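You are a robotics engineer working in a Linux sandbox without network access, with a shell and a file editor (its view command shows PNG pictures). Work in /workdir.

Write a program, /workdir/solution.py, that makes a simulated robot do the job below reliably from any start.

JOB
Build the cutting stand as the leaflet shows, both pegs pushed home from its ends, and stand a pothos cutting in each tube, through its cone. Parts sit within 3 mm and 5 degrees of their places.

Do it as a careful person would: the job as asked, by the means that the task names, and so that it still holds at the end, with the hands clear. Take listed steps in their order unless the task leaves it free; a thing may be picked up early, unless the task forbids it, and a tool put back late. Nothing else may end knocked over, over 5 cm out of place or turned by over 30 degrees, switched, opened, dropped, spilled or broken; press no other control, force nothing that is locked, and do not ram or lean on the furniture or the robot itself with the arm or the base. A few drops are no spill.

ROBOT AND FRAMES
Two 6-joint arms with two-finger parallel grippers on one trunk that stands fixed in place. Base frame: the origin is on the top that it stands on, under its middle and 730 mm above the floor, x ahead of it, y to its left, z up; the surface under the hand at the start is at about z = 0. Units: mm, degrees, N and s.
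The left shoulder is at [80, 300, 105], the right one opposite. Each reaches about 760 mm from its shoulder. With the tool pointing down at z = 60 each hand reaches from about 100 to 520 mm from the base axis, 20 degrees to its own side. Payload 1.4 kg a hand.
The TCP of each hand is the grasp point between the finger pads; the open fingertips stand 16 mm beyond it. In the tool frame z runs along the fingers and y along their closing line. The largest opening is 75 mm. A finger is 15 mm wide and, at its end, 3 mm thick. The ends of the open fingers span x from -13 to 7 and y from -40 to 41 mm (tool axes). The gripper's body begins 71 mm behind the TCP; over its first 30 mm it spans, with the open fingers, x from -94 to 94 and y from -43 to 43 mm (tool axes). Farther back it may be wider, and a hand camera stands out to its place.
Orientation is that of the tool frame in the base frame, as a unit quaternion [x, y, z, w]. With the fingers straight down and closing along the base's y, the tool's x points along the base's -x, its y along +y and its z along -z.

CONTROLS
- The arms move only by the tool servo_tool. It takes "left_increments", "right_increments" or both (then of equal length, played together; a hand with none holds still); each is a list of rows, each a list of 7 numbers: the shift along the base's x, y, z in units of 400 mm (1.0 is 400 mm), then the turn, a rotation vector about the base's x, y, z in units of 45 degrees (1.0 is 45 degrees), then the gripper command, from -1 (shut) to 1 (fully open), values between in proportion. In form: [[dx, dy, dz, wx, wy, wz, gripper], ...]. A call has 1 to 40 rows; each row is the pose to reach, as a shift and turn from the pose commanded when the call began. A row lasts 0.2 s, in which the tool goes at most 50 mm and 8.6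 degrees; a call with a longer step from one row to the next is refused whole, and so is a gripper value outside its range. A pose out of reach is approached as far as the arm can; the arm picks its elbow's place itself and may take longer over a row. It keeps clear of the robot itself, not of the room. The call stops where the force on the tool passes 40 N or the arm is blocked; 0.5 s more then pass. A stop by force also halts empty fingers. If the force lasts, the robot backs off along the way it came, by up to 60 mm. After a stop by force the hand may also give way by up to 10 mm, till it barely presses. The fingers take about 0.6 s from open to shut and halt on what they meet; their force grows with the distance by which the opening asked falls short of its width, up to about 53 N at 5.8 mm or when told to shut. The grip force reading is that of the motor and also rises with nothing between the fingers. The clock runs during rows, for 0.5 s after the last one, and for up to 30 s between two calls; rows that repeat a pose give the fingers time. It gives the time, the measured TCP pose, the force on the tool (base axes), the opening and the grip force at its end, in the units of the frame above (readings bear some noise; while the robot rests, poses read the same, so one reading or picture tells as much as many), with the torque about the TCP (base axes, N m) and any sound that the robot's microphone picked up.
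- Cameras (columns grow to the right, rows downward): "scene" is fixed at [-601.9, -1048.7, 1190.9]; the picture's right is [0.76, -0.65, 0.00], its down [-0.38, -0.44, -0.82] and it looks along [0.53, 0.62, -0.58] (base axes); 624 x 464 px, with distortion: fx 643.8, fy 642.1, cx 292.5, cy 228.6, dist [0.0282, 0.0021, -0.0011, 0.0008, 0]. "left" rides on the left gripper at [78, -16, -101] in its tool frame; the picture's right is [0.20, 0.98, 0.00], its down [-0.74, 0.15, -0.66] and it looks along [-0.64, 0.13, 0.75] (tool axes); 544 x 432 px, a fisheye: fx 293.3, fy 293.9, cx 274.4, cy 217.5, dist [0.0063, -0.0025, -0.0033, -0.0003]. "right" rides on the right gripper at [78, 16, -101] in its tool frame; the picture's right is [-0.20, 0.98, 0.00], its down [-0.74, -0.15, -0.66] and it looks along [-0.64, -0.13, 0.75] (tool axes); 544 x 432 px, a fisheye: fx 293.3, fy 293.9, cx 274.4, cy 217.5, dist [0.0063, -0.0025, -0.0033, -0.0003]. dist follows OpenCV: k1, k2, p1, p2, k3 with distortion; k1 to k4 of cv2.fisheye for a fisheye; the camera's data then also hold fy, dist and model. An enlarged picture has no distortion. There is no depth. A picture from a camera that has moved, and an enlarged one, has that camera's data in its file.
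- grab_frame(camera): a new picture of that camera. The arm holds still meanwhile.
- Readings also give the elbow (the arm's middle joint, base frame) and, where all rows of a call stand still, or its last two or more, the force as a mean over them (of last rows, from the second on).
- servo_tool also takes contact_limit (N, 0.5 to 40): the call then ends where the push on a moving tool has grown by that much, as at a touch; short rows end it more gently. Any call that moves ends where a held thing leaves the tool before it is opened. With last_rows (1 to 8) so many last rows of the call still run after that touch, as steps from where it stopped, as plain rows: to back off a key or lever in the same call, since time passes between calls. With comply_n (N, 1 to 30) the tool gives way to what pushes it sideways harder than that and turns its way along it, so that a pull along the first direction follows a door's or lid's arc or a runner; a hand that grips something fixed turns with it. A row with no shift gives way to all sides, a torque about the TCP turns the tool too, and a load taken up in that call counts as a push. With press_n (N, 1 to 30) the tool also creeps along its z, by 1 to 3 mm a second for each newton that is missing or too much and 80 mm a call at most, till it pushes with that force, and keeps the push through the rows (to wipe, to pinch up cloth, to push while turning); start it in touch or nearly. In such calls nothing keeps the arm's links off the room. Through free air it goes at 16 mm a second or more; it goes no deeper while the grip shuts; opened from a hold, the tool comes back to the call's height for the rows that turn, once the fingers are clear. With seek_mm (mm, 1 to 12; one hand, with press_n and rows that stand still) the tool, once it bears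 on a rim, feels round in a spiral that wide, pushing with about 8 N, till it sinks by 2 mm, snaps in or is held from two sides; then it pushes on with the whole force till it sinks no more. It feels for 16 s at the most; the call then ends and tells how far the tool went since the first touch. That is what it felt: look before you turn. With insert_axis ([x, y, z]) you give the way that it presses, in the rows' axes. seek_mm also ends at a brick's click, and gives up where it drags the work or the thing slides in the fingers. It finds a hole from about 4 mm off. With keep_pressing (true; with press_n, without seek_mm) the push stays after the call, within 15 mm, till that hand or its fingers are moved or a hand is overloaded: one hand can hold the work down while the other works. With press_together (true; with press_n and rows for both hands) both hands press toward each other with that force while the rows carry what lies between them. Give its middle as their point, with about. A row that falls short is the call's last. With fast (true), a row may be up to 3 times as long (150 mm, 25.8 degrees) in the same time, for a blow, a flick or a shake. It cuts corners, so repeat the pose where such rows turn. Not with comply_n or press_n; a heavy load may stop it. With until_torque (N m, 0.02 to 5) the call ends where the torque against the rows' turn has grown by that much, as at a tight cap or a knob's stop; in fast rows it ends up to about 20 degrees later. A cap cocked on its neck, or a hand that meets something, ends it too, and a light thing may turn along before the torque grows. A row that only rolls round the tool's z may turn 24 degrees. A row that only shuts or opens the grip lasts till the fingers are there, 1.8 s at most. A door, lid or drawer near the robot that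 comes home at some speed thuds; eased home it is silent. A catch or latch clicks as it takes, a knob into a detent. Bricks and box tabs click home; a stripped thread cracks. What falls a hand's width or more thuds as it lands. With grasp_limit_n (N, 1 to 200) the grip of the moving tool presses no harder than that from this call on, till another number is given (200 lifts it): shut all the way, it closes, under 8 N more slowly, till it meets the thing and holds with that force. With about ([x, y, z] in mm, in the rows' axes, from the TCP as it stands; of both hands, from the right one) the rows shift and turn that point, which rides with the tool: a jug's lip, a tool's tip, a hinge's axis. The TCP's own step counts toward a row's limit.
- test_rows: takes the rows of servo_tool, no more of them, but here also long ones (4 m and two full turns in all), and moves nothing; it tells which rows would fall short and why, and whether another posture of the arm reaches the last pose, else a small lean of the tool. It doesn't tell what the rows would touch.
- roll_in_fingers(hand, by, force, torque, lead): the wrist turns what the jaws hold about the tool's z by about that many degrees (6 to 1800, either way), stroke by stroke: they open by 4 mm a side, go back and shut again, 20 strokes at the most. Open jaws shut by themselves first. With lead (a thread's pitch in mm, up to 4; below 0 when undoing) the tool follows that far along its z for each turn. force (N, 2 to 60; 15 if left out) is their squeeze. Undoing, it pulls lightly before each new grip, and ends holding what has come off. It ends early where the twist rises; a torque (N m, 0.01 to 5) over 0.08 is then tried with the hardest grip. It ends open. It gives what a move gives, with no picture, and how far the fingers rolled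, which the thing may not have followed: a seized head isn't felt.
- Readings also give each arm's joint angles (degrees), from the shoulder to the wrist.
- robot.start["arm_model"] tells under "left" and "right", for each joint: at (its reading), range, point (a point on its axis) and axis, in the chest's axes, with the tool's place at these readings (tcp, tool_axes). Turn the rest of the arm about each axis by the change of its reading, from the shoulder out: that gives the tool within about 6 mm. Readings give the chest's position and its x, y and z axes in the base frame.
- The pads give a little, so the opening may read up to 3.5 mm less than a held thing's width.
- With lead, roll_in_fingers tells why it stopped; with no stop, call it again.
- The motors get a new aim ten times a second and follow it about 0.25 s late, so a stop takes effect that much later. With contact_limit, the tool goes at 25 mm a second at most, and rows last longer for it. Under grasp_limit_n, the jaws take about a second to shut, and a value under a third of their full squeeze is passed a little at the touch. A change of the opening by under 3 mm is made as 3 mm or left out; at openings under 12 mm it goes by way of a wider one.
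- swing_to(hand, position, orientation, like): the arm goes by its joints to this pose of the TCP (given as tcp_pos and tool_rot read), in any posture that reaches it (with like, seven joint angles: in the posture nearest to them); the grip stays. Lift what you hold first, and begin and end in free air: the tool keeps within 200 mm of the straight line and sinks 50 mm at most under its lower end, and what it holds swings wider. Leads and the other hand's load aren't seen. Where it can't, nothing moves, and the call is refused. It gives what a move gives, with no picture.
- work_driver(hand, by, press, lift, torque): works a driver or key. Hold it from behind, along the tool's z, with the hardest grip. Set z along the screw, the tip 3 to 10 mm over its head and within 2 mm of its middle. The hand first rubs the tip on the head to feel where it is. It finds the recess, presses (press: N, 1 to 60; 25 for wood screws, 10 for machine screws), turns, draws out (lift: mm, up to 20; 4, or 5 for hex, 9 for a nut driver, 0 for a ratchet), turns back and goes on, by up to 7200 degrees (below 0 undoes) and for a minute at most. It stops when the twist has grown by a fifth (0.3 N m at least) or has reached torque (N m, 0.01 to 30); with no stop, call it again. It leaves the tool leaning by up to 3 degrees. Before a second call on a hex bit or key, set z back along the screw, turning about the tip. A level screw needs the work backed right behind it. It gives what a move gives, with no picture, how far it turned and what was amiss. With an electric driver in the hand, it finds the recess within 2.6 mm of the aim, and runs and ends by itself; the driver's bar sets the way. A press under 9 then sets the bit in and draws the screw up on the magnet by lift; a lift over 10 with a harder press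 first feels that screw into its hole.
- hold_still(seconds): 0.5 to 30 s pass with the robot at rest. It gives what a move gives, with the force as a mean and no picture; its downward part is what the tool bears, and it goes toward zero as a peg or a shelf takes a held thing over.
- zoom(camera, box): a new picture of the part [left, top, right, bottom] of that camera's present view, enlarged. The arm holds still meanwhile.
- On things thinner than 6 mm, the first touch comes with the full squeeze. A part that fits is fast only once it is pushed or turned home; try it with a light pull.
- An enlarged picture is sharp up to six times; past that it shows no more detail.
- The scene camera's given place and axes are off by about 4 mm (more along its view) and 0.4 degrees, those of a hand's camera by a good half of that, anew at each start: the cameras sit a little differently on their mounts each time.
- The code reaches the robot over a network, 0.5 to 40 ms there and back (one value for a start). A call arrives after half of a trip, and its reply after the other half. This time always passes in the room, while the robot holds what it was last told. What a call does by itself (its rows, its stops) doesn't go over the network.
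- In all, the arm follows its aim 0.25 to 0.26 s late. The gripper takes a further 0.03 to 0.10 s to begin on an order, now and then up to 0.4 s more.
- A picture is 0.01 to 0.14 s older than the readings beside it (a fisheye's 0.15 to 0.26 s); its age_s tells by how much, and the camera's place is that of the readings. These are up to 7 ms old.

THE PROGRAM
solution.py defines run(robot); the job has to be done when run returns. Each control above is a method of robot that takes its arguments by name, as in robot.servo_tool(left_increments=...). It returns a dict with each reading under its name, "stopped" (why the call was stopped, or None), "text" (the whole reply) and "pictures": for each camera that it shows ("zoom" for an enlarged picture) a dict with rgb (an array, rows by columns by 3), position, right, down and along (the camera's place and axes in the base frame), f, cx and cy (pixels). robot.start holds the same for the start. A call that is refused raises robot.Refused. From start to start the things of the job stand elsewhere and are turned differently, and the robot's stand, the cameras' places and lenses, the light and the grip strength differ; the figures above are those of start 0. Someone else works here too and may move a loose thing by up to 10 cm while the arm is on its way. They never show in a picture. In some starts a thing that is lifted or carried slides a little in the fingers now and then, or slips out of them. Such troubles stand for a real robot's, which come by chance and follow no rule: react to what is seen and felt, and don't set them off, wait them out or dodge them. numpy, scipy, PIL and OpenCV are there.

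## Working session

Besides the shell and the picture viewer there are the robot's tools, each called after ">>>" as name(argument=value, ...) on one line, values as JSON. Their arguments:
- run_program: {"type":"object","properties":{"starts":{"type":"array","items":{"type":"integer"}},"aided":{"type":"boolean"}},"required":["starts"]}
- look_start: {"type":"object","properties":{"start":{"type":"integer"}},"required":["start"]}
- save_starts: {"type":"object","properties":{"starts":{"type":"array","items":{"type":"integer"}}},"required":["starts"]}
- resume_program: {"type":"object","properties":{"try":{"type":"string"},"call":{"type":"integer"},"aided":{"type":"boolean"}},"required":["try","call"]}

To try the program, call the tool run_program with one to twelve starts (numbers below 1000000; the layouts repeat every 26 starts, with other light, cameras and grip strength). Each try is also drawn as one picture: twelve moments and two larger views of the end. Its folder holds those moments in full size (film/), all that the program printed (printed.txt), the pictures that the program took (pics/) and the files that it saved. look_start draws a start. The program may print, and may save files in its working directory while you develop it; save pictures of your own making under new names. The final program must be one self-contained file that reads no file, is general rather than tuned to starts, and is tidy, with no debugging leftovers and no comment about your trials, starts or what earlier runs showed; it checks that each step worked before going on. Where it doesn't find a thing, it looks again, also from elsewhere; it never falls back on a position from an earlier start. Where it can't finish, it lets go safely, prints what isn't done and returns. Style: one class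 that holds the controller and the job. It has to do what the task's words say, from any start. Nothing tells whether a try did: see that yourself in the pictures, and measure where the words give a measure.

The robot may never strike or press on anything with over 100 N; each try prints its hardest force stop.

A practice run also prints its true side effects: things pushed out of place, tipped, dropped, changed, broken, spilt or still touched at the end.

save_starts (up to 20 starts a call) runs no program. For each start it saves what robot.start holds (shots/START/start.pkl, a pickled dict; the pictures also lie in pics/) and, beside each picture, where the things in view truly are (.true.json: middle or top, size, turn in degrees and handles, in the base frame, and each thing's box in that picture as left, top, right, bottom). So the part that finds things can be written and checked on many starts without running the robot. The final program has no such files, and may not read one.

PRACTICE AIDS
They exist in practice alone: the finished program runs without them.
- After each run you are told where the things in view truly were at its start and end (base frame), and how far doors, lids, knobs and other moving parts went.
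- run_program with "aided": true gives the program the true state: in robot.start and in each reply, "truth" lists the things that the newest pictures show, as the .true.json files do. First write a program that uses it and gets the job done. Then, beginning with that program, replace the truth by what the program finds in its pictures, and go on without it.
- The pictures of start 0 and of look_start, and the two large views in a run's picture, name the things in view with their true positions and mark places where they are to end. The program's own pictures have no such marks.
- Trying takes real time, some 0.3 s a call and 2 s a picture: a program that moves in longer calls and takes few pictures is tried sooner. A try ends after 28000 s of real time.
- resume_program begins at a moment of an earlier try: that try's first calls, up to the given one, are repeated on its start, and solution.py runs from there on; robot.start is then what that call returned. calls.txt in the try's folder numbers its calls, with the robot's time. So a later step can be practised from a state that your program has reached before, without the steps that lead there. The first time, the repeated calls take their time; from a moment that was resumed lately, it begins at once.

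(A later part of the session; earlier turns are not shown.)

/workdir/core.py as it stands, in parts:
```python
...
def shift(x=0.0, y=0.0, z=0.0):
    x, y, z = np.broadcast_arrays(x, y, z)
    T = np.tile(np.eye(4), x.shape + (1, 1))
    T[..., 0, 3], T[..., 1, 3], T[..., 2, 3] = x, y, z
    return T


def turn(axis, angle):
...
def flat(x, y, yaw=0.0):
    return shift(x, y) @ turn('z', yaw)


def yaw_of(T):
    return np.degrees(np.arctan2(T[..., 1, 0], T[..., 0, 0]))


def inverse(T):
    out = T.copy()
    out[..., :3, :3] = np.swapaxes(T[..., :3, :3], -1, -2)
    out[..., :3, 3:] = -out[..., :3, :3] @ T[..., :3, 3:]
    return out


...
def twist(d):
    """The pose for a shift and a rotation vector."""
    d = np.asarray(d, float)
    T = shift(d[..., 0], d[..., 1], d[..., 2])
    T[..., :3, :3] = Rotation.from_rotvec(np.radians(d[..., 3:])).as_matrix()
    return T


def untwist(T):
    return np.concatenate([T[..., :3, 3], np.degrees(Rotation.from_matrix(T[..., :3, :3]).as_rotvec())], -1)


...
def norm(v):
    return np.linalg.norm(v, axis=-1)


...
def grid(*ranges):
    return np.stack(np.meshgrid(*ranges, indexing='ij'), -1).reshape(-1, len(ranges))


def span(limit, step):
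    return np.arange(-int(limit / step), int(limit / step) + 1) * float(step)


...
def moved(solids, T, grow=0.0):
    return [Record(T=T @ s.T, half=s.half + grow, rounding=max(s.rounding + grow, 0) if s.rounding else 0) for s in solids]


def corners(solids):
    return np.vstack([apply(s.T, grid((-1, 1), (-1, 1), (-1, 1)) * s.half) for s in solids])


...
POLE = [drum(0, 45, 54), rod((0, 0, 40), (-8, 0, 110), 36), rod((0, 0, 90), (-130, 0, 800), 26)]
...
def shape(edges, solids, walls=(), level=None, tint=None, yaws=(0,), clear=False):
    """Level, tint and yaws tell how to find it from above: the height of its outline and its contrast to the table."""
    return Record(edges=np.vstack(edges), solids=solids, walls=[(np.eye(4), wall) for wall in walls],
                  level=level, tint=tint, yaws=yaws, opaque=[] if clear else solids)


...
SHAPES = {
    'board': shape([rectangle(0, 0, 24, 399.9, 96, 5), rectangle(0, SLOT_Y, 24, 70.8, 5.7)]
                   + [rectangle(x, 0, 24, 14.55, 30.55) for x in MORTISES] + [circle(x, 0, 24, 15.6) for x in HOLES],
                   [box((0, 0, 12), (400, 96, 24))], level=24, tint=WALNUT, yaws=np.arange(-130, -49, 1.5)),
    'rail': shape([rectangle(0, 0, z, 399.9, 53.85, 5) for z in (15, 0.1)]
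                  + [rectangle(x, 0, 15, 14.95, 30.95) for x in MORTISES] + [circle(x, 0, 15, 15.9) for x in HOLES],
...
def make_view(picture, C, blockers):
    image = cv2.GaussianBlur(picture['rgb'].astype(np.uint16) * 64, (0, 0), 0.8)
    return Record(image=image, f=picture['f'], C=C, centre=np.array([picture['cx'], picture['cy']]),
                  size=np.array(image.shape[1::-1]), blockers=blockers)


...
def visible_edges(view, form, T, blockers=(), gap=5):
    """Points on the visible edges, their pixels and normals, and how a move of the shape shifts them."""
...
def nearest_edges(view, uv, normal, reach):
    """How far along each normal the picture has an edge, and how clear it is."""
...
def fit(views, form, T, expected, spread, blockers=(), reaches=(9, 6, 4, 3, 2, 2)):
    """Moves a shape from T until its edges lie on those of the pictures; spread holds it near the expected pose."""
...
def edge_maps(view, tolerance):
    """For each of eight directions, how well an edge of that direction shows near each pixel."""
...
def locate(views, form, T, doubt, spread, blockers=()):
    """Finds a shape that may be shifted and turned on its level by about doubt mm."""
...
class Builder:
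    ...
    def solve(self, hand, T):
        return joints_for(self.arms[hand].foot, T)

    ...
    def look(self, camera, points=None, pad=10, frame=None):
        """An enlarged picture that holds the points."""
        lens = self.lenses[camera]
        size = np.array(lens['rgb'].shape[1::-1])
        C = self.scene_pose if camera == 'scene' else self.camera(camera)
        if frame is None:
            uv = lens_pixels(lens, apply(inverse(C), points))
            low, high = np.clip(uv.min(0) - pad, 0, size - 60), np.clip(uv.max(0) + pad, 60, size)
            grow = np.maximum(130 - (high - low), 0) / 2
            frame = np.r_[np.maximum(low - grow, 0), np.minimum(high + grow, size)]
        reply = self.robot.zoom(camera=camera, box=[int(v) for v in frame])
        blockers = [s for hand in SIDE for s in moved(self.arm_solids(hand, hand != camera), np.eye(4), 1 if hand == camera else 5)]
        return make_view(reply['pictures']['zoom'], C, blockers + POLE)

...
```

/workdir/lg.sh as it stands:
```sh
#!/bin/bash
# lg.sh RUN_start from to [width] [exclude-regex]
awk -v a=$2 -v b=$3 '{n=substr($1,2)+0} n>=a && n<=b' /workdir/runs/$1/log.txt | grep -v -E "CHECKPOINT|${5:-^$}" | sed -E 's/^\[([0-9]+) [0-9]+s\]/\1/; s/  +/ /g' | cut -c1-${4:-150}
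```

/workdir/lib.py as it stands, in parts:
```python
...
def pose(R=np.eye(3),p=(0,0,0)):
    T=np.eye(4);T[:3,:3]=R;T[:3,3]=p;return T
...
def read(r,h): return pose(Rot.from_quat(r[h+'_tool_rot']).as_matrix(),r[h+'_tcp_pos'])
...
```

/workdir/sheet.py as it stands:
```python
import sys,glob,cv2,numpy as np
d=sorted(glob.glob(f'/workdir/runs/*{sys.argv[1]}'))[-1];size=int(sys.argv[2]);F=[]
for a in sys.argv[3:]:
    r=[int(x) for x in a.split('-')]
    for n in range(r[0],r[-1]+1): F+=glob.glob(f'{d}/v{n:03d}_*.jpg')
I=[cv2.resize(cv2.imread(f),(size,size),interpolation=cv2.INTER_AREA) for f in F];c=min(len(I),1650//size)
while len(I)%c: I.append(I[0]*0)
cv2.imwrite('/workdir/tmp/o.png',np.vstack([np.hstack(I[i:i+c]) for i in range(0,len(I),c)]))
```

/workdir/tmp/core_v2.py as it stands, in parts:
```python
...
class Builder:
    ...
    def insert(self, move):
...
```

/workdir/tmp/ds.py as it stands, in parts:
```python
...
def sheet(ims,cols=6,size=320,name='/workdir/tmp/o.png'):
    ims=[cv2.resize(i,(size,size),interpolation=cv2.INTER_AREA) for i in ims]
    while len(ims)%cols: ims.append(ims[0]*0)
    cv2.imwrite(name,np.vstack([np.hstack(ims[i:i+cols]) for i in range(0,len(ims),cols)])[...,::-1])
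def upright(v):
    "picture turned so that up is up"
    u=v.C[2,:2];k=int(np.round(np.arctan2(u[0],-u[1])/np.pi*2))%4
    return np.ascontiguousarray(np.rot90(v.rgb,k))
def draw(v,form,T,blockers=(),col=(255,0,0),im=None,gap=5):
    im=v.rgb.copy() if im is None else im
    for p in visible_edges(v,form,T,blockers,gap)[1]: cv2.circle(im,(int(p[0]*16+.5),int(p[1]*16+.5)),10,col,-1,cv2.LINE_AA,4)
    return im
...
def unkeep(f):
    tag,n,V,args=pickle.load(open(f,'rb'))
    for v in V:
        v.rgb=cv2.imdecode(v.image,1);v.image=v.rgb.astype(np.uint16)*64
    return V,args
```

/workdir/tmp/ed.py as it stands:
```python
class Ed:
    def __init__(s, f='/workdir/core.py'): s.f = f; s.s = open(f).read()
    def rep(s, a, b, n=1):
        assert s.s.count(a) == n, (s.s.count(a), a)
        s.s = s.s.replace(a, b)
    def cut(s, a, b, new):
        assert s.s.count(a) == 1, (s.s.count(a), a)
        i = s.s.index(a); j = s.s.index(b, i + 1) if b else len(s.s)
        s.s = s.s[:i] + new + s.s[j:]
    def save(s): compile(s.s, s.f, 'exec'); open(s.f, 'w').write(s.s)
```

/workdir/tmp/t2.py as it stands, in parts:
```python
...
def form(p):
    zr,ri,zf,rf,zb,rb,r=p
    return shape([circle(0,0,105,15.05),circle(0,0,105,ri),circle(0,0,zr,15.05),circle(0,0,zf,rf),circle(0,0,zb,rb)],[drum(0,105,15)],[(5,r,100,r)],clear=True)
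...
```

```bash
cd /workdir; ./lg.sh 028_start105 520 700 140 | grep -v "^[0-9]* warmth" | head -60; sed -n '/^def unkeep/,$p' tmp/ds.py; sed -n '/^def sheet/,/^def upright/p' tmp/ds.py; head -8 tmp/ds.py
```

```text
520 REPLY servo_tool tcp [168.5, 591.8, 394.7] [224.1, 160.0, 247.6] {} stopped in row 8 (right hand): the held thing left the tool; the com
521 set_fingers right 52 -> 51.7 force 0.1
521 === TROUBLE the tube slipped out of the right hand ['g', 'mount', 'sight_seat', 'go_to', 'g', 'go', 'follow', 'command', 'lose']
531 locate tube 3 pic 87 share 0.03 n 33 moved [-0.2 -0.6 -0. 0. -0. -0. ] (224.8,137.7,5.1 yaw -15.7 tilt 13.8)
531 locate tube 3 pic 90 share 0.03 n 44 moved [ 0.3 -0.1 0. 0.5 -0.3 0. ] (225.5,138.0,5.1 yaw -15.7 tilt 13.7)
556 search k091 10 (array([ 64., -10.]), array([373.9, 308.5]))
556 locate tube 6 pic 91 share 0.44 n 286 moved [ 1.8 0.3 -2.7 0.4 0.6 0. ] (219.4,242.2,13.3 yaw -116.2 tilt 90.6)
556 locate tube 6 pic 91 share 0.26 n 107 moved [-3.6 4.8 -0.8 -0.5 0.6 -0. ] (360.9,237.9,18.7 yaw 92.2 tilt 90.6)
556 locate tube 6 pic 91 share 0.30 n 118 moved [-6. -7.2 0.8 -1.8 -0.4 0. ] (357.4,253.6,21.1 yaw 89.0 tilt 89.6)
556 locate tube 6 pic 91 share 0.30 n 111 moved [-4.8 -7.1 1.5 -0.8 1.6 -0. ] (363.3,60.4,19.9 yaw -91.5 tilt 91.6)
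556 locate tube 6 pic 91 share 0.32 n 125 moved [-3.3 -5.5 -1.5 -1.6 1.6 -0. ] (361.6,201.5,18.4 yaw -91.1 tilt 91.6)
568 locate tube 3 pic 94 share 0.20 n 208 moved [-0.1 0.2 -0.4 -0. -0. 0. ] (219.0,241.9,13.4 yaw -116.2 tilt 90.5)
568 locate tube 3 pic 97 share 0.37 n 381 moved [-0.9 -1.9 -1.1 -1.7 0.7 0. ] (220.6,240.4,14.2 yaw -115.8 tilt 91.3)
578 locate tube 3 pic 100 share 0.07 n 69 moved [-0.8 0. 0. -0. 0. 0. ] (361.6,201.5,19.2 yaw -91.1 tilt 91.6)
578 locate tube 3 pic 103 share 0.15 n 152 moved [-1.1 -0.5 -0.5 -2.4 -1.8 0. ] (362.1,201.0,19.5 yaw 108.1 tilt 89.8)
587 locate tube 3 pic 106 share 0.06 n 63 moved [-0.6 0. 0. -0. -0. 0. ] (357.4,253.7,21.7 yaw 89.0 tilt 89.6)
587 locate tube 3 pic 109 share 0.17 n 182 moved [-1.8 -1.4 -0.3 -2. 0.5 0. ] (358.7,253.4,22.9 yaw -77.0 tilt 90.1)
616 search k110 19 (array([ 0., -140.]), array([503.9, 438.5]))
616 locate tube 6 pic 110 share 0.48 n 121 moved [ 0.4 2. -0.1 -0. 0. 0. ] (426.4,98.0,-0.1 yaw 0.0 tilt 0.0)
616 locate tube 6 pic 110 share 0.40 n 111 moved [ 0.7 0.7 -0.1 -0. 0. -0. ] (428.7,26.7,-0.1 yaw -0.0 tilt 0.0)
616 locate tube 6 pic 110 share 0.25 n 85 moved [ 0.4 0.1 0. 0. -0. 0. ] (134.4,-103.9,0.0 yaw 0.0 tilt 0.0)
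616 locate tube 6 pic 110 share 0.42 n 137 moved [-1.8 -0.6 -0.5 0. -0. 0. ] (424.2,243.4,-0.5 yaw -0.0 tilt 0.0)
616 locate tube 6 pic 110 share 0.19 n 107 moved [-0.4 -0.6 0. 0. -0. -0. ] (111.6,-50.6,0.0 yaw -0.0 tilt 0.0)
616 locate tube 6 pic 110 share 0.31 n 81 moved [-2.7 0.6 -1. 1.7 -0.1 -0. ] (498.7,43.8,17.7 yaw -92.7 tilt 89.9)
616 locate tube 6 pic 110 share 0.47 n 318 moved [ 1.5 -0.1 -3.7 0.2 0.3 0. ] (219.3,241.0,13.5 yaw -116.1 tilt 90.3)
616 locate tube 6 pic 110 share 0.23 n 58 moved [ 0.4 2.6 -0.4 1.9 -2.2 0. ] (498.7,93.3,14.7 yaw -88.9 tilt 87.8)
627 locate tube 3 pic 113 share 0.25 n 176 moved [ 1.9 2.1 -0.3 -0. 0. 0. ] (428.3,100.1,-0.5 yaw -0.0 tilt 0.1)
627 locate tube 3 pic 116 share 0.25 n 180 moved [ 1.3 1.4 -0.6 -0.3 0.3 -0. ] (427.7,99.4,-0.7 yaw -0.0 tilt 0.5)
636 locate tube 3 pic 119 share 0.25 n 265 moved [-0.4 -0.1 -0.6 -0. -0. -0. ] (219.1,240.4,13.9 yaw -116.1 tilt 90.3)
636 locate tube 3 pic 122 share 0.29 n 318 moved [-0.1 -0.7 -0.8 -0.8 -0.5 -0. ] (219.5,240.0,13.6 yaw 64.6 tilt 89.8)
645 locate tube 3 pic 125 share 0.22 n 161 moved [-0.1 0.9 -0.2 0. 0. -0. ] (424.1,244.3,-0.7 yaw -0.0 tilt 0.0)
645 locate tube 3 pic 128 share 0.23 n 169 moved [ 0.8 1.1 -0.3 0.1 -0.5 -0. ] (425.0,244.4,-0.9 yaw -0.0 tilt 0.5)
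def unkeep(f):
    tag,n,V,args=pickle.load(open(f,'rb'))
    for v in V:
        v.rgb=cv2.imdecode(v.image,1);v.image=v.rgb.astype(np.uint16)*64
    return V,args
def sheet(ims,cols=6,size=320,name='/workdir/tmp/o.png'):
    ims=[cv2.resize(i,(size,size),interpolation=cv2.INTER_AREA) for i in ims]
    while len(ims)%cols: ims.append(ims[0]*0)
    cv2.imwrite(name,np.vstack([np.hstack(ims[i:i+cols]) for i in range(0,len(ims),cols)])[...,::-1])
def upright(v):
import sys,pickle,cv2,numpy as np,glob
sys.path.insert(0,'/workdir')
from core import *
np.set_printoptions(precision=2,suppress=True,linewidth=170)
def load(n,run=None):
    f=sorted(glob.glob(f'/workdir/runs/{run or "*"}_start{n}/data.pkl'))[-1]
    d=pickle.load(open(f,'rb'));V=[]
    for t,v in d['views']:
```

```bash
cd /workdir; sed -n 495,684p core.py
```

```text
def camera_pose(picture):
    return axes(picture['right'], picture['down'], picture['along'], picture['position'])


def lens_pixels(lens, X):
    """Where points of a camera's frame fall in its plain picture."""
    k = lens['dist']
    if lens['model'] == 'fisheye':
        angle = np.arctan2(norm(X[..., :2]), X[..., 2])
        xy = unit(X[..., :2]) * (angle * (1 + k[0] * angle ** 2 + k[1] * angle ** 4))[..., None]
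    else:
        xy = X[..., :2] / np.maximum(X[..., 2:], 1)
        xy = xy * (1 + k[0] * (xy ** 2).sum(-1, keepdims=True))
    return xy * lens['f'] + (lens['cx'], lens['cy'])


def make_view(picture, C, blockers):
    image = cv2.GaussianBlur(picture['rgb'].astype(np.uint16) * 64, (0, 0), 0.8)
    return Record(image=image, f=picture['f'], C=C, centre=np.array([picture['cx'], picture['cy']]),
                  size=np.array(image.shape[1::-1]), blockers=blockers)


def tones(view):
    """How light, how warm and how green each pixel is."""
    r, g, b = cv2.split(cv2.log(view.image.astype(np.float32) / 64 + 10))
    return cv2.merge([(r + g + b) / 3, r - b, g - np.maximum(r, b)])


def pixels(view, X):
    return X[..., :2] / np.maximum(X[..., 2:], 1e-2) * view.f + view.centre


def sample(image, uv):
    u = uv.reshape(len(uv), -1, 2).astype(np.float32)
    out = cv2.remap(image, u, None, cv2.INTER_LINEAR, borderMode=cv2.BORDER_REPLICATE)
    return out.reshape(uv.shape[:-1] + image.shape[2:])


def shows(view, points, blockers):
    uv = pixels(view, apply(inverse(view.C), points))
    return (uv > 0).all(1) & (uv < view.size).all(1) & ~hidden(view.C[:3, 3], points, view.blockers + blockers)


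def outline(form, eye):
    """A shape's edges with the sides of its round walls, for an eye in the shape's frame."""
    out = [form.edges]
    for W, (z0, r0, z1, r1) in form.walls:
        x, y, z = apply(inverse(W), eye)
        cosine = (r0 + (r1 - r0) * (z - z0) / (z1 - z0)) / max(np.hypot(x, y), 1e-6)
        if abs(cosine) < 0.95:
            for a in np.arctan2(y, x) + np.arccos(cosine) * np.array([-1, 1]):
                out.append(moved_edges(line((r0 * np.cos(a), r0 * np.sin(a), z0), (r1 * np.cos(a), r1 * np.sin(a), z1)), W))
    return np.vstack(out)


def visible_edges(view, form, T, blockers=(), gap=5):
    """Points on the visible edges, their pixels and normals, and how a move of the shape shifts them."""
    M = inverse(view.C) @ T
    edges = outline(form, inverse(M)[:3, 3])
    X = apply(M, edges[:, :3])
    uv = pixels(view, X)
    tangent = pixels(view, X + 0.1 * edges[:, 3:] @ M[:3, :3].T) - uv
    inside = (X[:, 2] > 15) & (uv > 4).all(1) & (uv < view.size - 5).all(1)
    count = np.floor(np.cumsum(7 * norm(tangent) * inside) / gap)
    i = np.flatnonzero(inside & (np.diff(count, prepend=-1) > 0))
    i = i[~hidden(view.C[:3, 3], apply(T, edges[i, :3]), moved(form.opaque, T, -0.2) + list(blockers) + view.blockers)]
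    points, X, normal = edges[i, :3], X[i], unit(tangent[i])[:, ::-1] * (1, -1)
    slope = view.f / X[:, 2:] * np.c_[normal, -(normal * X[:, :2]).sum(1) / X[:, 2]] @ M[:3, :3]
    return points, uv[i], normal, np.c_[slope, np.radians(np.cross(points, slope))]


def nearest_edges(view, uv, normal, reach):
    """How far along each normal the picture has an edge, and how clear it is."""
    steps = np.arange(-reach - 2, reach + 3)
    along = normal[:, ::-1] * (1, -1)
    colour = sample(view.image, uv[:, None, None] + steps[:, None, None] * normal[:, None, None]
                    + np.array([-2, 0, 2])[:, None] * along[:, None, None]).mean(2) / 64
    slope = (colour[:, 2:] - colour[:, :-2]) / 2
    strength = np.sqrt(slope.mean(2) ** 2 + 2 * (slope[..., 0] - slope[..., 2]) ** 2) / (colour.mean((1, 2))[:, None] + 12)
    a, b, c = strength[:, :-2], strength[:, 1:-1], strength[:, 2:]
    steps = steps[2:-2]
    merit = np.where((b >= a) & (b > c) & (b > 0.012), np.minimum(b, 0.06) ** 0.5 * np.exp(-(steps / (0.8 * reach)) ** 2), 0)
    best = np.arange(len(uv)), merit.argmax(1)
    a, b, c = a[best], b[best], c[best]
    return steps[best[1]] + 0.5 * (a - c) / np.minimum(a - 2 * b + c, -1e-9), np.where(merit[best] > 0, np.minimum(b / 0.03, 1), 0)


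def fit(views, form, T, expected, spread, blockers=(), reaches=(9, 6, 4, 3, 2, 2)):
    """Moves a shape from T until its edges lie on those of the pictures; spread holds it near the expected pose."""
    result = Record(T=T, share=0.0, count=0, information=np.zeros((6, 6)))
    for reach in reaches:
        rows = []
        for view in views:
            _, uv, normal, J = visible_edges(view, form, T, blockers)
            if len(uv):
                rows.append(np.c_[J, np.transpose(nearest_edges(view, uv, normal, reach))])
        if not rows:
            return result
        rows = np.vstack(rows)
        J, offset, clear = rows[:, :6], rows[:, 6], rows[:, 7]
        strayed, step = untwist(inverse(expected) @ T), np.zeros(6)
        prior = np.diag(max(1, len(rows) / len(views) / 12) / np.array(spread, float) ** 2)
        for scale in (0.6, 0.36, 0.24, 0.18):
            weight = clear / (1 + ((offset - J @ step) / max(scale * reach, 0.4)) ** 2) ** 2
            information = J.T @ (J * weight[:, None])
            step = np.linalg.solve(information + prior, J.T @ (weight * offset) - prior @ strayed)
        T = T @ twist(step)
    good = (abs(offset - J @ step) < 1) & (clear > 0)
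    return Record(T=T, share=good.mean(), count=int(good.sum()), information=information)


def edge_maps(view, tolerance):
    """For each of eight directions, how well an edge of that direction shows near each pixel."""
    light, warmth, _ = cv2.split(cv2.GaussianBlur(tones(view), (0, 0), 0.7))
    channels = [light, 2 * warmth]
    slopes = [(cv2.Sobel(c, -1, 1, 0) / 8, cv2.Sobel(c, -1, 0, 1) / 8) for c in channels]
    size = 2 * int(tolerance / 2) + 1
    maps = []
    for a in np.arange(8) * np.pi / 8:
        c, s = float(np.cos(a)), float(np.sin(a))
        m = cv2.magnitude(*[x * c + y * s for x, y in slopes]) - 1.5 * cv2.magnitude(*[y * c - x * s for x, y in slopes])
        m = cv2.GaussianBlur(cv2.dilate(np.clip((m - 0.005) / 0.03, 0, 1), np.ones((size, size))), (0, 0), tolerance / 2)
        maps.append(m - 0.7 * cv2.blur(m, (8 * size + 1, 8 * size + 1)))
    return np.array(maps)


def match(view, form, T, poses, tolerance, blockers=()):
    """How well the edges of a shape, as seen at T, suit the picture at each of the poses."""
    points, _, normal, _ = visible_edges(view, form, T, blockers)
    if not len(points):
        return np.zeros(len(poses))
    pick = slice(None, None, len(points) // 120 + 1)
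    direction = np.round(np.arctan2(normal[pick, 1], normal[pick, 0]) / np.pi * 8).astype(int) % 8
    uv = np.round(pixels(view, apply(inverse(view.C) @ poses, points[pick]))).astype(int)
    inside = (uv >= 0).all(2) & (uv < view.size).all(2)
    uv = np.clip(uv, 0, view.size - 1)
    return (edge_maps(view, tolerance)[direction, uv[..., 1], uv[..., 0]] * inside).mean(1)


def best_fit(views, form, expected, poses, scores, spread, blockers=()):
    """Fits a shape from the expected pose and from the best few others, one of which has to suit clearly better to be taken."""
    best, scores = fit(views, form, expected, expected, spread, blockers), scores.copy()
    marks, bar = corners(form.solids)[::3], best.share + 0.06
    scores[norm(apply(poses, marks) - apply(best.T, marks)).max(1) < 2] = -9
    for _ in range(3):
        if best.share > 0.85:
            break
        T = poses[scores.argmax()]
        found = fit(views, form, T, T @ twist(untwist(inverse(T) @ expected).clip(np.negative(spread), spread)), spread, blockers)
        if found.share > bar:
            best, bar = found, found.share
        scores[norm(apply(poses, marks) - apply(T, marks)).max(1) < 4] = -9
    return best


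def locate(views, form, T, doubt, spread, blockers=()):
    """Finds a shape that may be shifted and turned on its level by about doubt mm."""
    reach, step = norm(corners(form.solids)[:, :2]).max(), max(doubt / 7, 0.5)
    turns = span(min(np.degrees(doubt / reach), 12), np.degrees(1.5 * step / reach)) if len(form.yaws) > 1 else (0,)
    poses = T @ flat(*grid(span(doubt, step), span(doubt, step), turns).T)
    scores = sum((match(v, form, T, poses, max(3, step * v.f / norm(v.C[:3, 3] - T[:3, 3])), blockers) for v in views), np.zeros(len(poses)))
    return best_fit(views, form, T, poses, scores, spread, blockers)


def locate_along(views, form, T, way, blockers):
    """Finds a shape that is at T or may have stopped short of it by up to the way."""
    poses = shift(*np.outer(way, np.linspace(0, 1, int(norm(way) / 1.5) + 2))) @ T
    return best_fit(views, form, T, poses, sum(match(v, form, T, poses, 4, blockers) for v in views), SEATED, blockers)


def locate_held(view, form, tool, grip, doubt, spread, blockers):
    """Finds a shape that may have slid and turned between the fingers by about doubt mm; gives its pose in the tool frame."""
    pads = turn('y', np.degrees(np.arctan2(grip[0, 2], grip[2, 2])))
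    held, T, step = joined([(form, inverse(pads) @ grip)]), tool @ pads, doubt / 7
    x, z, angle = grid(span(doubt, step), span(doubt, step), span(doubt, step * 1.4)).T
    poses = T @ shift(x, 0, z) @ turn('y', angle)
    found = best_fit([view], held, T, poses, match(view, held, T, poses, max(3, step * view.f / 150), blockers), spread, blockers)
    found.T = inverse(tool) @ found.T @ inverse(pads) @ grip
    found.share *= min(found.count / 40, 1)
    return found


def warmth(views, form, T, blockers):
    """How warm the colour is where the views would show a shape."""
    points = apply(T, balls(form.solids, 5)[:, :3])
    values = np.concatenate([sample(tones(v), pixels(v, apply(inverse(v.C), points)))[shows(v, points, blockers), 1] for v in views])
    return np.median(values) if len(values) else 0.0


# ---------------------------------------------------------------- maps
```

```bash
cd /workdir; python3 sheet.py 028_start105 480 95-97; python3 - <<'E'
import sys; sys.path.insert(0,'/workdir/tmp')
from ds import *
V,a=unkeep('/workdir/runs/028_start105/k097.pkl')
im=cv2.imread('/workdir/tmp/o.png')
row=np.hstack([cv2.resize(upright(v) if False else v.rgb,(480,480))[...,::-1] for v in V])
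w=min(row.shape[1],im.shape[1]); cv2.imwrite('/workdir/tmp/o.png',np.vstack([im[:,:w],row[:,:w]]))
E
```

```text
(no output)
```

View /workdir/tmp/o.png

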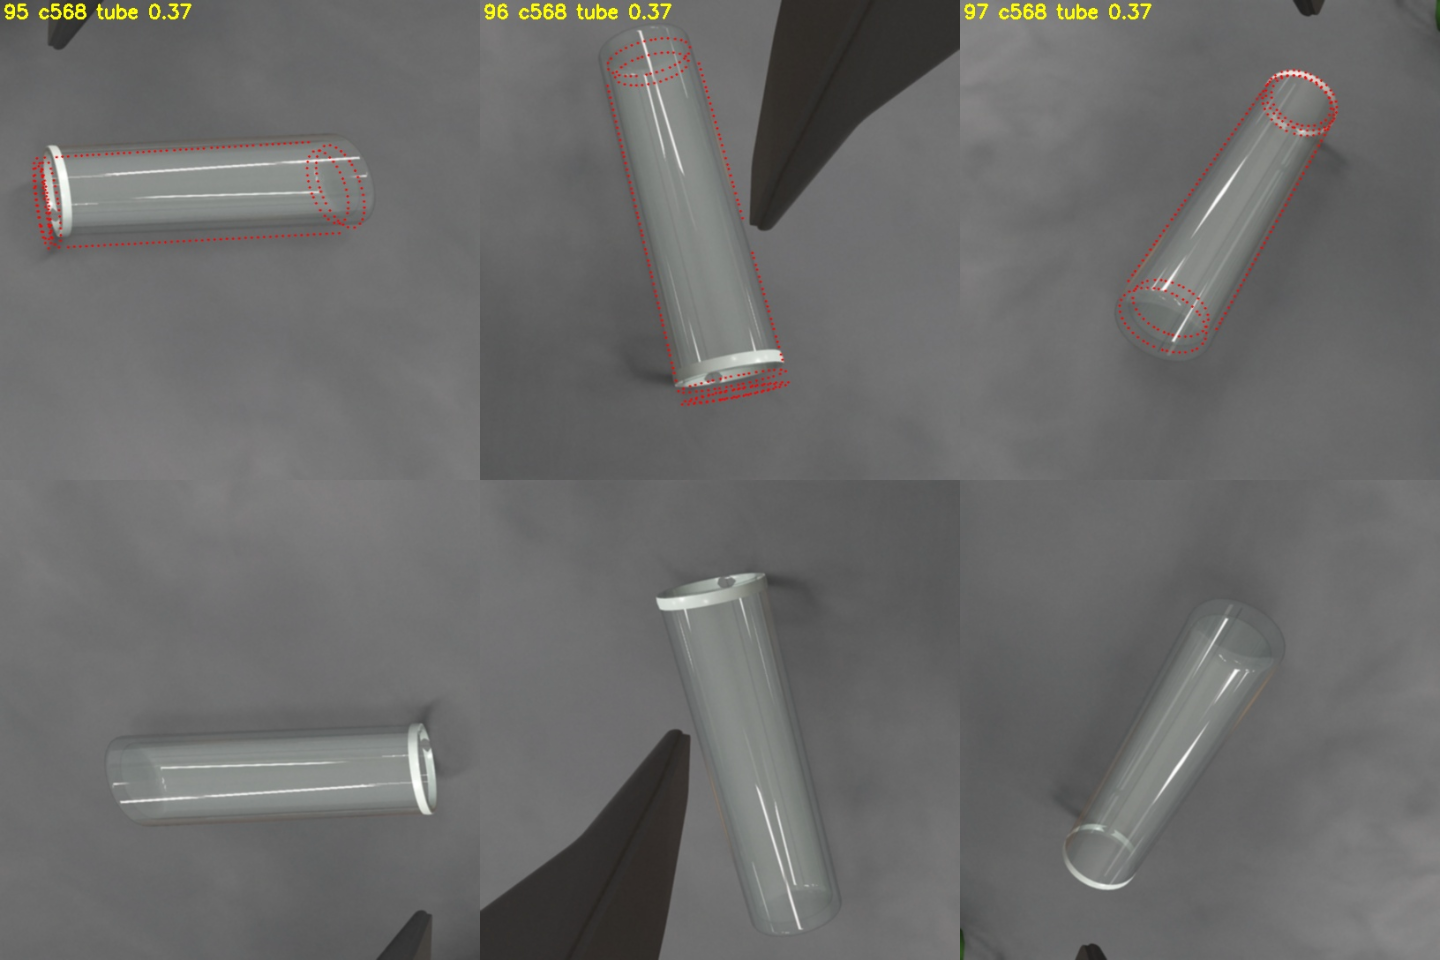

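```bash
cd /workdir; python3 - <<'E'
import sys; sys.path.insert(0,'/workdir/tmp')
from ed import Ed
e=Ed()
e.rep("""    reach, step = norm(corners(form.solids)[:, :2]).max(), max(doubt / 7, 0.5)
    turns = span(min(np.degrees(doubt / reach), 12), np.degrees(1.5 * step / reach)) if len(form.yaws) > 1 else (0,)
    poses = T @ flat(*grid(span(doubt, step), span(doubt, step), turns).T)
""","""    body = corners(moved(form.solids, T))
    middle = flat(*(body.min(0) + body.max(0))[:2] / 2, yaw_of(T))
    reach, step = norm(body[:, :2] - middle[:2, 3]).max(), max(doubt / 7, 0.5)
    turns = span(min(np.degrees(doubt / reach), 12), np.degrees(1.5 * step / reach)) if len(form.yaws) > 1 or abs(T[2, 2]) < 0.9 else (0,)
    poses = middle @ flat(*grid(span(doubt, step), span(doubt, step), turns).T) @ inverse(middle) @ T
""")
e.save()
E
cat > tmp/t1.py <<'E'
from ds import *
import core
ims=[]
for k in (94,97,119,122):
    V,a=unkeep(f'/workdir/runs/028_start105/k{k:03d}.pkl'); name,T,spread,bl,old=a
    r=locate(V,SHAPES[name],T,12,spread,bl); print(k,r.share,r.count,r.T[:3,3],r.T[:3,2])
    if k in(97,122): ims+=[draw(v,SHAPES[name],r.T,bl) for v in V]
sheet(ims,3,440)
E
cd tmp; python3 t1.py
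```

```text
94 0.37090558766859344 385 [220.19 235.87  14.93] [ 0.41  0.91 -0.01]
97 0.38334946757018395 396 [220.56 240.36  14.2 ] [ 0.42  0.91 -0.02]
119 0.3466542750929368 373 [222.29 234.05  14.4 ] [ 0.41  0.91 -0.  ]
122 0.37488372093023253 403 [222.47 233.93  13.58] [0.41 0.91 0.  ]
```

```bash
cd /workdir; grep -E "===|FAILED|REFUSED|REPLY" runs/028_start107/log.txt | cut -c1-200 | tail -12
```

```text
[421 1067s] === take peg15 (440.4,-452.6,101.1 yaw 91.3 tilt 0.4) right[0] cost 6.1 seat 174 tcp [-10.  -0.  15.] lean 35 a [-15.  26.  78.  66.  33.  70.]
[462 1179s] === TROUBLE the stand is not where it was ['g', 'mount', 'sight_seat']
[476 1224s] set_down === peg15 LOST host None (440.4,-452.6,101.1 yaw 91.3 tilt 0.4)
[487 1241s] find_lost === board1 loose host None (432.4,-253.5,-0.1 yaw -87.7 tilt 0.0)
[532 1315s] find_lost === peg15 loose host None (362.4,-590.0,7.6 yaw -3.7 tilt 88.0)
[533 1321s] === take peg15 (362.4,-590.0,7.6 yaw -3.7 tilt 88.0) right[2] cost 6.6 RELAY (245.9,-541.4,7.7 yaw 12.0 tilt 90.0) tcp [ 0. 12.  3.] lean 99 a [-45.  37.  80.  57.   9.  48.]
[557 1363s] set_down === peg15 loose host None (246.2,-541.1,7.3 yaw 12.0 tilt 90.0)
[558 1367s] === take peg15 (246.2,-541.1,7.3 yaw 12.0 tilt 90.0) right[2] cost 6.0 RELAY (219.6,-563.7,7.7 yaw 99.6 tilt 90.0) tcp [ 0. 12.  5.] lean 90 a [-55.  22. 104.  55.   1.  23.]
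[581 1410s] set_down === peg15 loose host None (219.5,-563.2,8.5 yaw 99.6 tilt 90.0)
[582 1411s] === TROUBLE no peg can be brought to its seat []
[583 1413s] === TROUBLE no peg can be brought to its seat []
[584 1415s] === TROUBLE no peg can be brought to its seat []
```

```bash
cd /workdir/tmp; cat > t1.py <<'E'
from ds import *
import core
ims=[]
for k in (97,122):
    V,a=unkeep(f'/workdir/runs/028_start105/k{k:03d}.pkl'); name,T,spread,bl,old=a
    T=shift(221,238,15)@turn('z',65.5)@turn('y',90)
    for v in V:
        r=locate([v],SHAPES[name],T,12,(0.3,6,6,10,0.3,1),bl); print(k,round(r.share,2),r.count,r.T[:3,3],r.T[:3,2],'cam',v.C[:3,3],v.C[:3,2])
        ims+=[draw(v,SHAPES[name],r.T,bl)]
sheet(ims,3,440)
E
python3 t1.py; grep -i "calib\|adjust" ../runs/028_start105/log.txt | head; ../lg.sh 028_start105 556 570 200 "locate"
```

```text
97 0.61 200 [221.35 235.42  15.01] [0.42 0.91 0.  ] cam [143.64 441.77 244.03] [ 0.78 -0.31 -0.54]
97 0.63 227 [219.88 235.51  15.  ] [0.41 0.91 0.  ] cam [355.94 322.9  287.95] [-0.32 -0.37 -0.87]
97 0.7 242 [219.97 237.19  15.  ] [0.42 0.91 0.  ] cam [202.64  89.33 264.75] [ 0.38  0.79 -0.48]
122 0.63 228 [221.33 234.72  15.01] [ 0.42  0.91 -0.  ] cam [191.21 443.98 252.71] [ 0.41 -0.76 -0.51]
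122 0.55 206 [222.5  235.74  15.01] [0.41 0.91 0.  ] cam [ 73.24 184.55 228.45] [ 0.93  0.02 -0.37]
122 0.64 216 [218.92 236.45  15.01] [ 0.42  0.91 -0.  ] cam [362.22 243.52 260.02] [-0.33  0.66 -0.67]
556 search k091 10 (array([ 64., -10.]), array([373.9, 308.5]))
```

View /workdir/tmp/o.png

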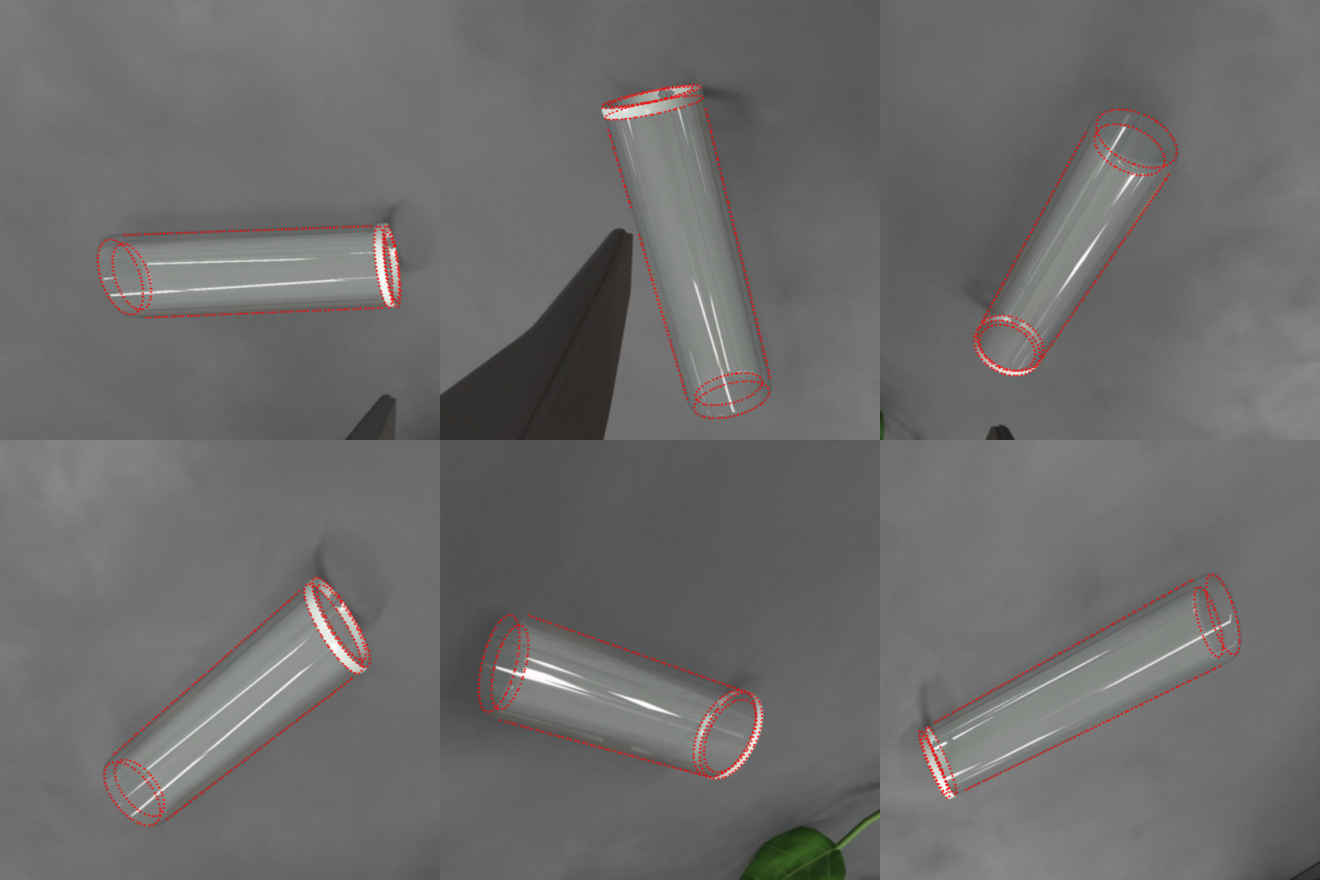

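```bash
cd /workdir; python3 - <<'E'
import sys; sys.path.insert(0,'/workdir/tmp')
from ed import Ed
e=Ed()
e.cut('def fit(views, form, T, expected, spread','def edge_maps(','''def fit(views, form, T, expected, spread, blockers=(), reaches=(9, 6, 4, 3, 2, 2)):
    """Moves a shape from T until its edges lie on those of the pictures; spread holds it near the expected pose.

    Of several pictures, each may be nudged by as much as its camera's aim is in doubt.
    """
    result, nudges = Record(T=T, share=0.0, count=0, information=np.zeros((6, 6))), np.zeros((len(views), 2))
    spread = np.r_[spread, np.repeat([view.doubt * (len(views) > 1) + 0.001 for view in views], 2)]
    for reach in reaches:
        rows = []
        for view, nudge, own in zip(views, nudges, np.eye(len(views))):
            _, uv, normal, J = visible_edges(view, form, T, blockers)
            if len(uv):
                rows.append(np.c_[J, np.kron(own, normal), np.transpose(nearest_edges(view, uv + nudge, normal, reach))])
        if not rows:
            return result
        rows = np.vstack(rows)
        J, offset, clear = rows[:, :-2], rows[:, -2], rows[:, -1]
        strayed, step = np.r_[untwist(inverse(expected) @ T), nudges.ravel()], np.zeros(len(spread))
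        prior = np.diag(max(1, len(rows) / len(views) / 12) / spread ** 2)
        for scale in (0.6, 0.36, 0.24, 0.18):
            weight = clear / (1 + ((offset - J @ step) / max(scale * reach, 0.4)) ** 2) ** 2
            information = J.T @ (J * weight[:, None])
            step = np.linalg.solve(information + prior, J.T @ (weight * offset) - prior @ strayed)
        T, nudges = T @ twist(step[:6]), nudges + step[6:].reshape(-1, 2)
    good = (abs(offset - J @ step) < 1) & (clear > 0)
    return Record(T=T, share=good.mean(), count=int(good.sum()), information=information[:6, :6])


''')
e.rep("""def make_view(picture, C, blockers):
""","""def make_view(picture, C, blockers, doubt):
""")
e.rep("size=np.array(image.shape[1::-1]), blockers=blockers)","size=np.array(image.shape[1::-1]), blockers=blockers, doubt=picture['f'] * np.radians(doubt))")
e.rep("return make_view(reply['pictures']['zoom'], C, blockers + POLE)","return make_view(reply['pictures']['zoom'], C, blockers + POLE, 0 if points is None else 0.2)")
e.save()
s=open('/workdir/tmp/ds.py').read()
s=s.replace("v.image=v.rgb.astype(np.uint16)*64\n    return V,args","v.image=v.rgb.astype(np.uint16)*64\n        if not hasattr(v,'doubt'): v.doubt=v.f*np.radians(.2)*(tag not in('search','survey'))\n    return V,args")
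open('/workdir/tmp/ds.py','w').write(s)
E
grep -n "make_view\|self.look(" core.py | cut -c1-150 | head -8; ./lg.sh 028_start107 395 487 150 "settle|warmth"
cat > tmp/t1.py <<'E'
from ds import *
import core
for k in (94,97,100,103,116,119,122,128):
    V,a=unkeep(f'/workdir/runs/028_start105/k{k:03d}.pkl'); name,T,spread,bl,old=a
    r=locate(V,SHAPES[name],T,12,spread,bl); print(k,round(r.share,2),r.count,r.T[:3,3],r.T[:3,2])
E
cd tmp; python3 t1.py
```

```text
511:def make_view(picture, C, blockers, doubt):
1259:        return make_view(reply['pictures']['zoom'], C, blockers + POLE, 0 if points is None else 0.2)
1309:        return [self.look(hand, frame=WIDE) for hand in SIDE
1337:        views = [self.look(hand, points) for _ in self.tour(hand, plans[hand][0])]
1373:        view = self.look(hand, apply(board, corners(form.solids)), 10 + 4 * doubt)
1430:            views += [self.look('scene', grid((200, 580), (y - 230, y + 230), (0, 30)), 0) for y in (-300, 0, 300)]
1787:            self.find_stand([self.look(hand, self.round_seat(self.nearest_seat(thing)))])
1788:        view = self.look(hand, corners(self.solids([thing])), 18)
395 held pic 68 share 0.83 n 73 slid [-0.1 -0.1 0. 0. 0.1 0. ]
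396 locate stand 1 pic 69 share 0.85 n 39 moved [ 0.4 -0.1 -0.1 -0. 0.1 -0.3] (432.7,-253.4,-0.1 yaw -87.8 tilt 0.1)
405 locate peg 3 pic 72 share 0.75 n 6 moved [-4.3 -4. 1.2 0. -0.4 -7.7] (447.0,-470.6,111.4 yaw 84.6 tilt 0.6)
405 locate stand 3 pic 75 share 0.56 n 704 moved [ 0.4 0.5 0.2 -0.1 -0. -0.1] (433.3,-253.4,0.2 yaw -87.6 tilt 0.1)
411 left_to_go 19.2 [-19.2 0.8 -1. 0.1 -0.3 -0. ] F [-1.2, -0.8, -1.1] w 15.2
412 left_to_go 19.2 [-19.2 1.5 -0.7 0.1 0.1 -0.3] F [-0.6, -1.8, -2.2] w 15.2
413 left_to_go 17.9 [-17.9 0.3 -0.7 -0. -0.1 -0.2] F [1.2, -1.9, -0.2] w 15.2
414 left_to_go 16.6 [-16.6 0.5 -1.4 -0. -0.3 -0. ] F [-0.8, -2.2, -1.8] w 15.2
416 set_fingers right 32 -> 31.9 force 0.0
419 locate stand 1 pic 76 share 0.84 n 224 moved [-0.8 -0.4 -0.1 0.1 -0. -0. ] (432.9,-252.6,-0.1 yaw -87.6 tilt 0.1)
420 locate_along peg 1 pic 77 share 0.52 n 103 moved [-25.7 0.5 0.1 0.1 -0.4 -1. ] (440.4,-452.6,101.1 yaw 91.3 tilt 0.4)
420 offset peg15 gap 25.7 aside 0.3
420 mount === peg15 loose host None (440.4,-452.6,101.1 yaw 91.3 tilt 0.4)
421 === take peg15 (440.4,-452.6,101.1 yaw 91.3 tilt 0.4) right[0] cost 6.1 seat 174 tcp [-10. -0. 15.] lean 35 a [-15. 26. 78. 66. 33. 70.]
422 set_fingers right 32 -> 31.9 force 0.1
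426 locate peg 1 pic 78 share 0.51 n 62 moved [ 0.1 0.3 -0. -0. -0. -0.1] (440.0,-452.5,101.1 yaw 91.3 tilt 0.4)
426 offset peg15 gap 25.7 aside 0.5
433 set_fingers right 0 -> 15.2 force 55.2
435 held pic 79 share 0.34 n 60 slid [ 7.2 0.1 0.9 0. -3.3 0.1]
436 held pic 80 share 0.37 n 40 slid [ 0.3 -0. 0.4 -0. 1.6 -0. ]
436 held pic 81 share 0.27 n 30 slid [-0.8 0.1 -0.3 -0. -0.2 0.1]
436 held pic 82 share 0.16 n 19 slid [ 1.5 0. -15.8 -0. -6.2 0. ]
436 held pic 83 share 0.00 n 0 slid [-0. -0. 0. -0. -0. -0.]
439 held pic 84 share 0.40 n 63 slid [0.1 0.3 0.6 0. 1.7 0.2]
440 held pic 85 share 0.60 n 41 slid [-7.6 0. 2.6 0. 14.2 0. ]
440 held pic 86 share 0.48 n 39 slid [-15.3 0.1 -5. -0. 13.3 0.1]
440 held pic 87 share 0.17 n 17 slid [ 0. 0.1 0. -0. -0.1 -0. ]
440 held pic 88 share 0.00 n 0 slid [-0. 0. 0. -0. -0. 0.]
441 locate stand 1 pic 89 share 0.41 n 127 moved [ 1. -0.2 0.1 -0. -0. 1. ] (432.7,-253.6,0.1 yaw -86.6 tilt 0.0)
451 locate peg 3 pic 92 share 0.35 n 13 moved [-0.3 1.3 -0.1 -0.1 -0.3 0.4] (442.5,-470.6,122.0 yaw 93.2 tilt 14.1)
451 locate stand 3 pic 95 share 0.24 n 415 moved [ 1.1 -0.9 -0.1 -0. -0.1 0.7] (432.0,-253.8,-0.1 yaw -87.0 tilt 0.1)
460 locate peg 3 pic 98 share 0.30 n 14 moved [ 0. 0. 0. -0.1 -0. 0. ] (443.6,-470.3,122.2 yaw 92.8 tilt 13.8)
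460 locate stand 3 pic 101 share 0.30 n 443 moved [ 1.2 -0.1 -0. -0. 0. 0.1] (432.8,-253.8,-0.0 yaw -87.5 tilt 0.0)
462 === TROUBLE the stand is not where it was ['g', 'mount', 'sight_seat']
465 held pic 102 share 0.51 n 45 slid [3.2 0.2 5.4 0.1 5.7 0.1]
466 held pic 103 share 0.43 n 40 slid [ 8.9 0. -1.1 0. -12.9 -0. ]
466 held pic 104 share 0.21 n 15 slid [ 8.5 -0. 0.1 0. 11.3 -0. ]
466 held pic 105 share 0.00 n 0 slid [ 0. 0. -0. 0. 0. 0.]
466 held pic 106 share 0.00 n 0 slid [ 0. 0. -0. 0. 0. 0.]
473 set_fingers right 32 -> 31.9 force 0.0
476 locate peg 1 pic 107 share 0.00 n 0 moved [0. 0. 0. 0. 0. 0.] (440.4,-452.6,101.1 yaw 91.3 tilt 0.4)
476 set_down === peg15 LOST host None (440.4,-452.6,101.1 yaw 91.3 tilt 0.4)
487 locate stand 3 pic 110 share 0.88 n 1768 moved [ 0.9 -0.5 -0. -0.1 -0. -0. ] (432.4,-253.5,-0.1 yaw -87.7 tilt 0.0)
487 find_lost === board1 loose host None (432.4,-253.5,-0.1 yaw -87.7 tilt 0.0)
94 0.4 411 [219.96 236.33  14.01] [ 0.41  0.91 -0.01]
97 0.46 481 [218.68 236.29  13.51] [ 0.42  0.91 -0.  ]
100 0.11 103 [361.91 201.47  18.73] [ 0.01  1.   -0.03]
103 0.18 183 [362.64 201.26  18.66] [-0.03  1.   -0.  ]
116 0.31 223 [427.76  99.61  -0.72] [0.01 0.   1.  ]
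119 0.37 401 [221.71 234.88  14.7 ] [ 0.41  0.91 -0.  ]
122 0.45 484 [221.14 235.    14.75] [ 0.42  0.91 -0.  ]
128 0.3 220 [425.1  244.38  -0.67] [-0.01 -0.    1.  ]
```

```bash
cd /workdir; python3 sheet.py 028_start107 380 68,70,73,74,77,78,79,85,89,93,94,95
```

```text
Traceback (most recent call last):
  File "/workdir/sheet.py", line 4, in <module>
    r=[int(x) for x in a.split('-')]
       ~~~^^^
ValueError: invalid literal for int() with base 10: '68,70,73,74,77,78,79,85,89,93,94,95'
```

View /workdir/tmp/o.png

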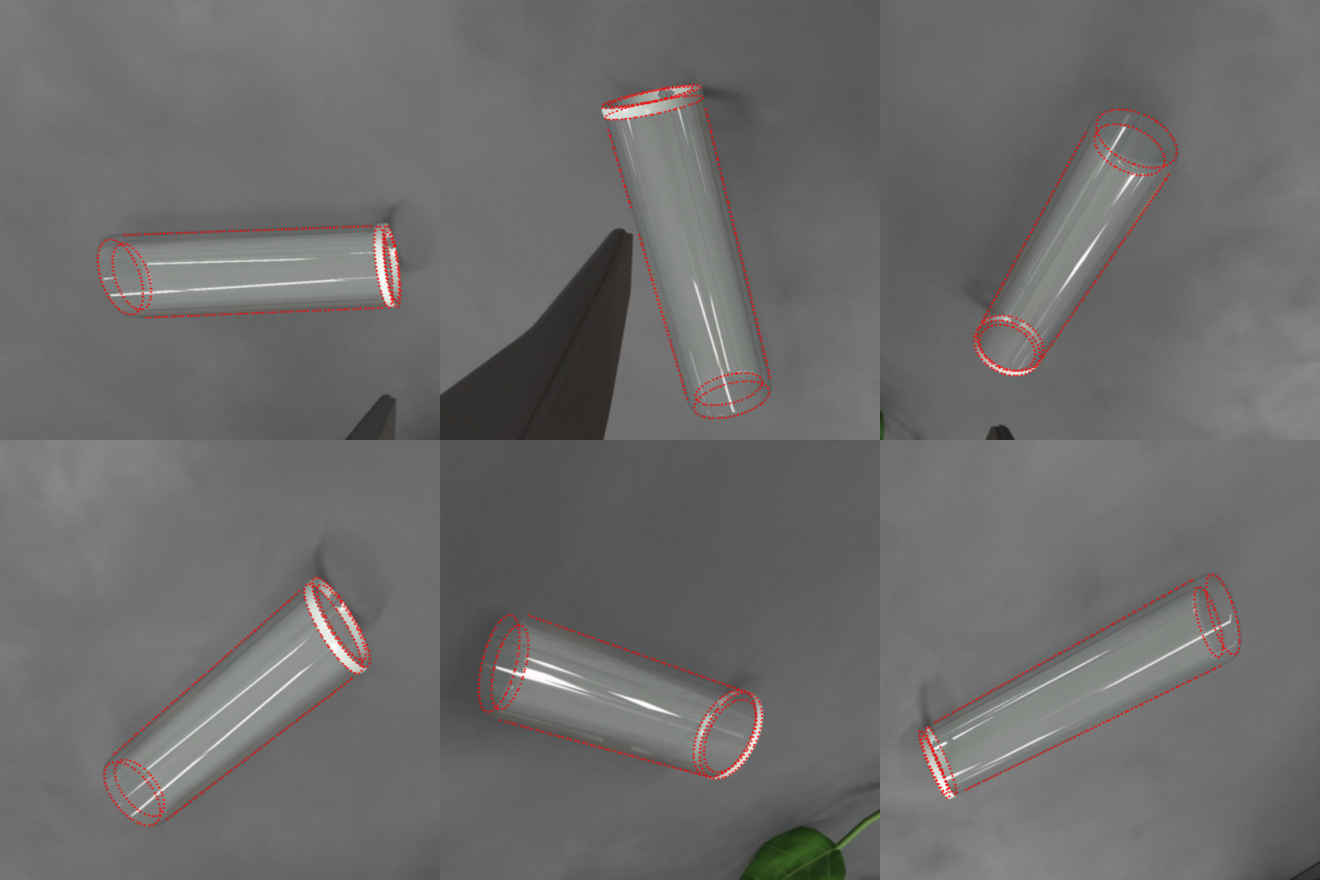

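```bash
cd /workdir; python3 sheet.py 028_start107 380 68 69 73 74 77 78 79 85 89 93-95
```

```text
(no output)
```

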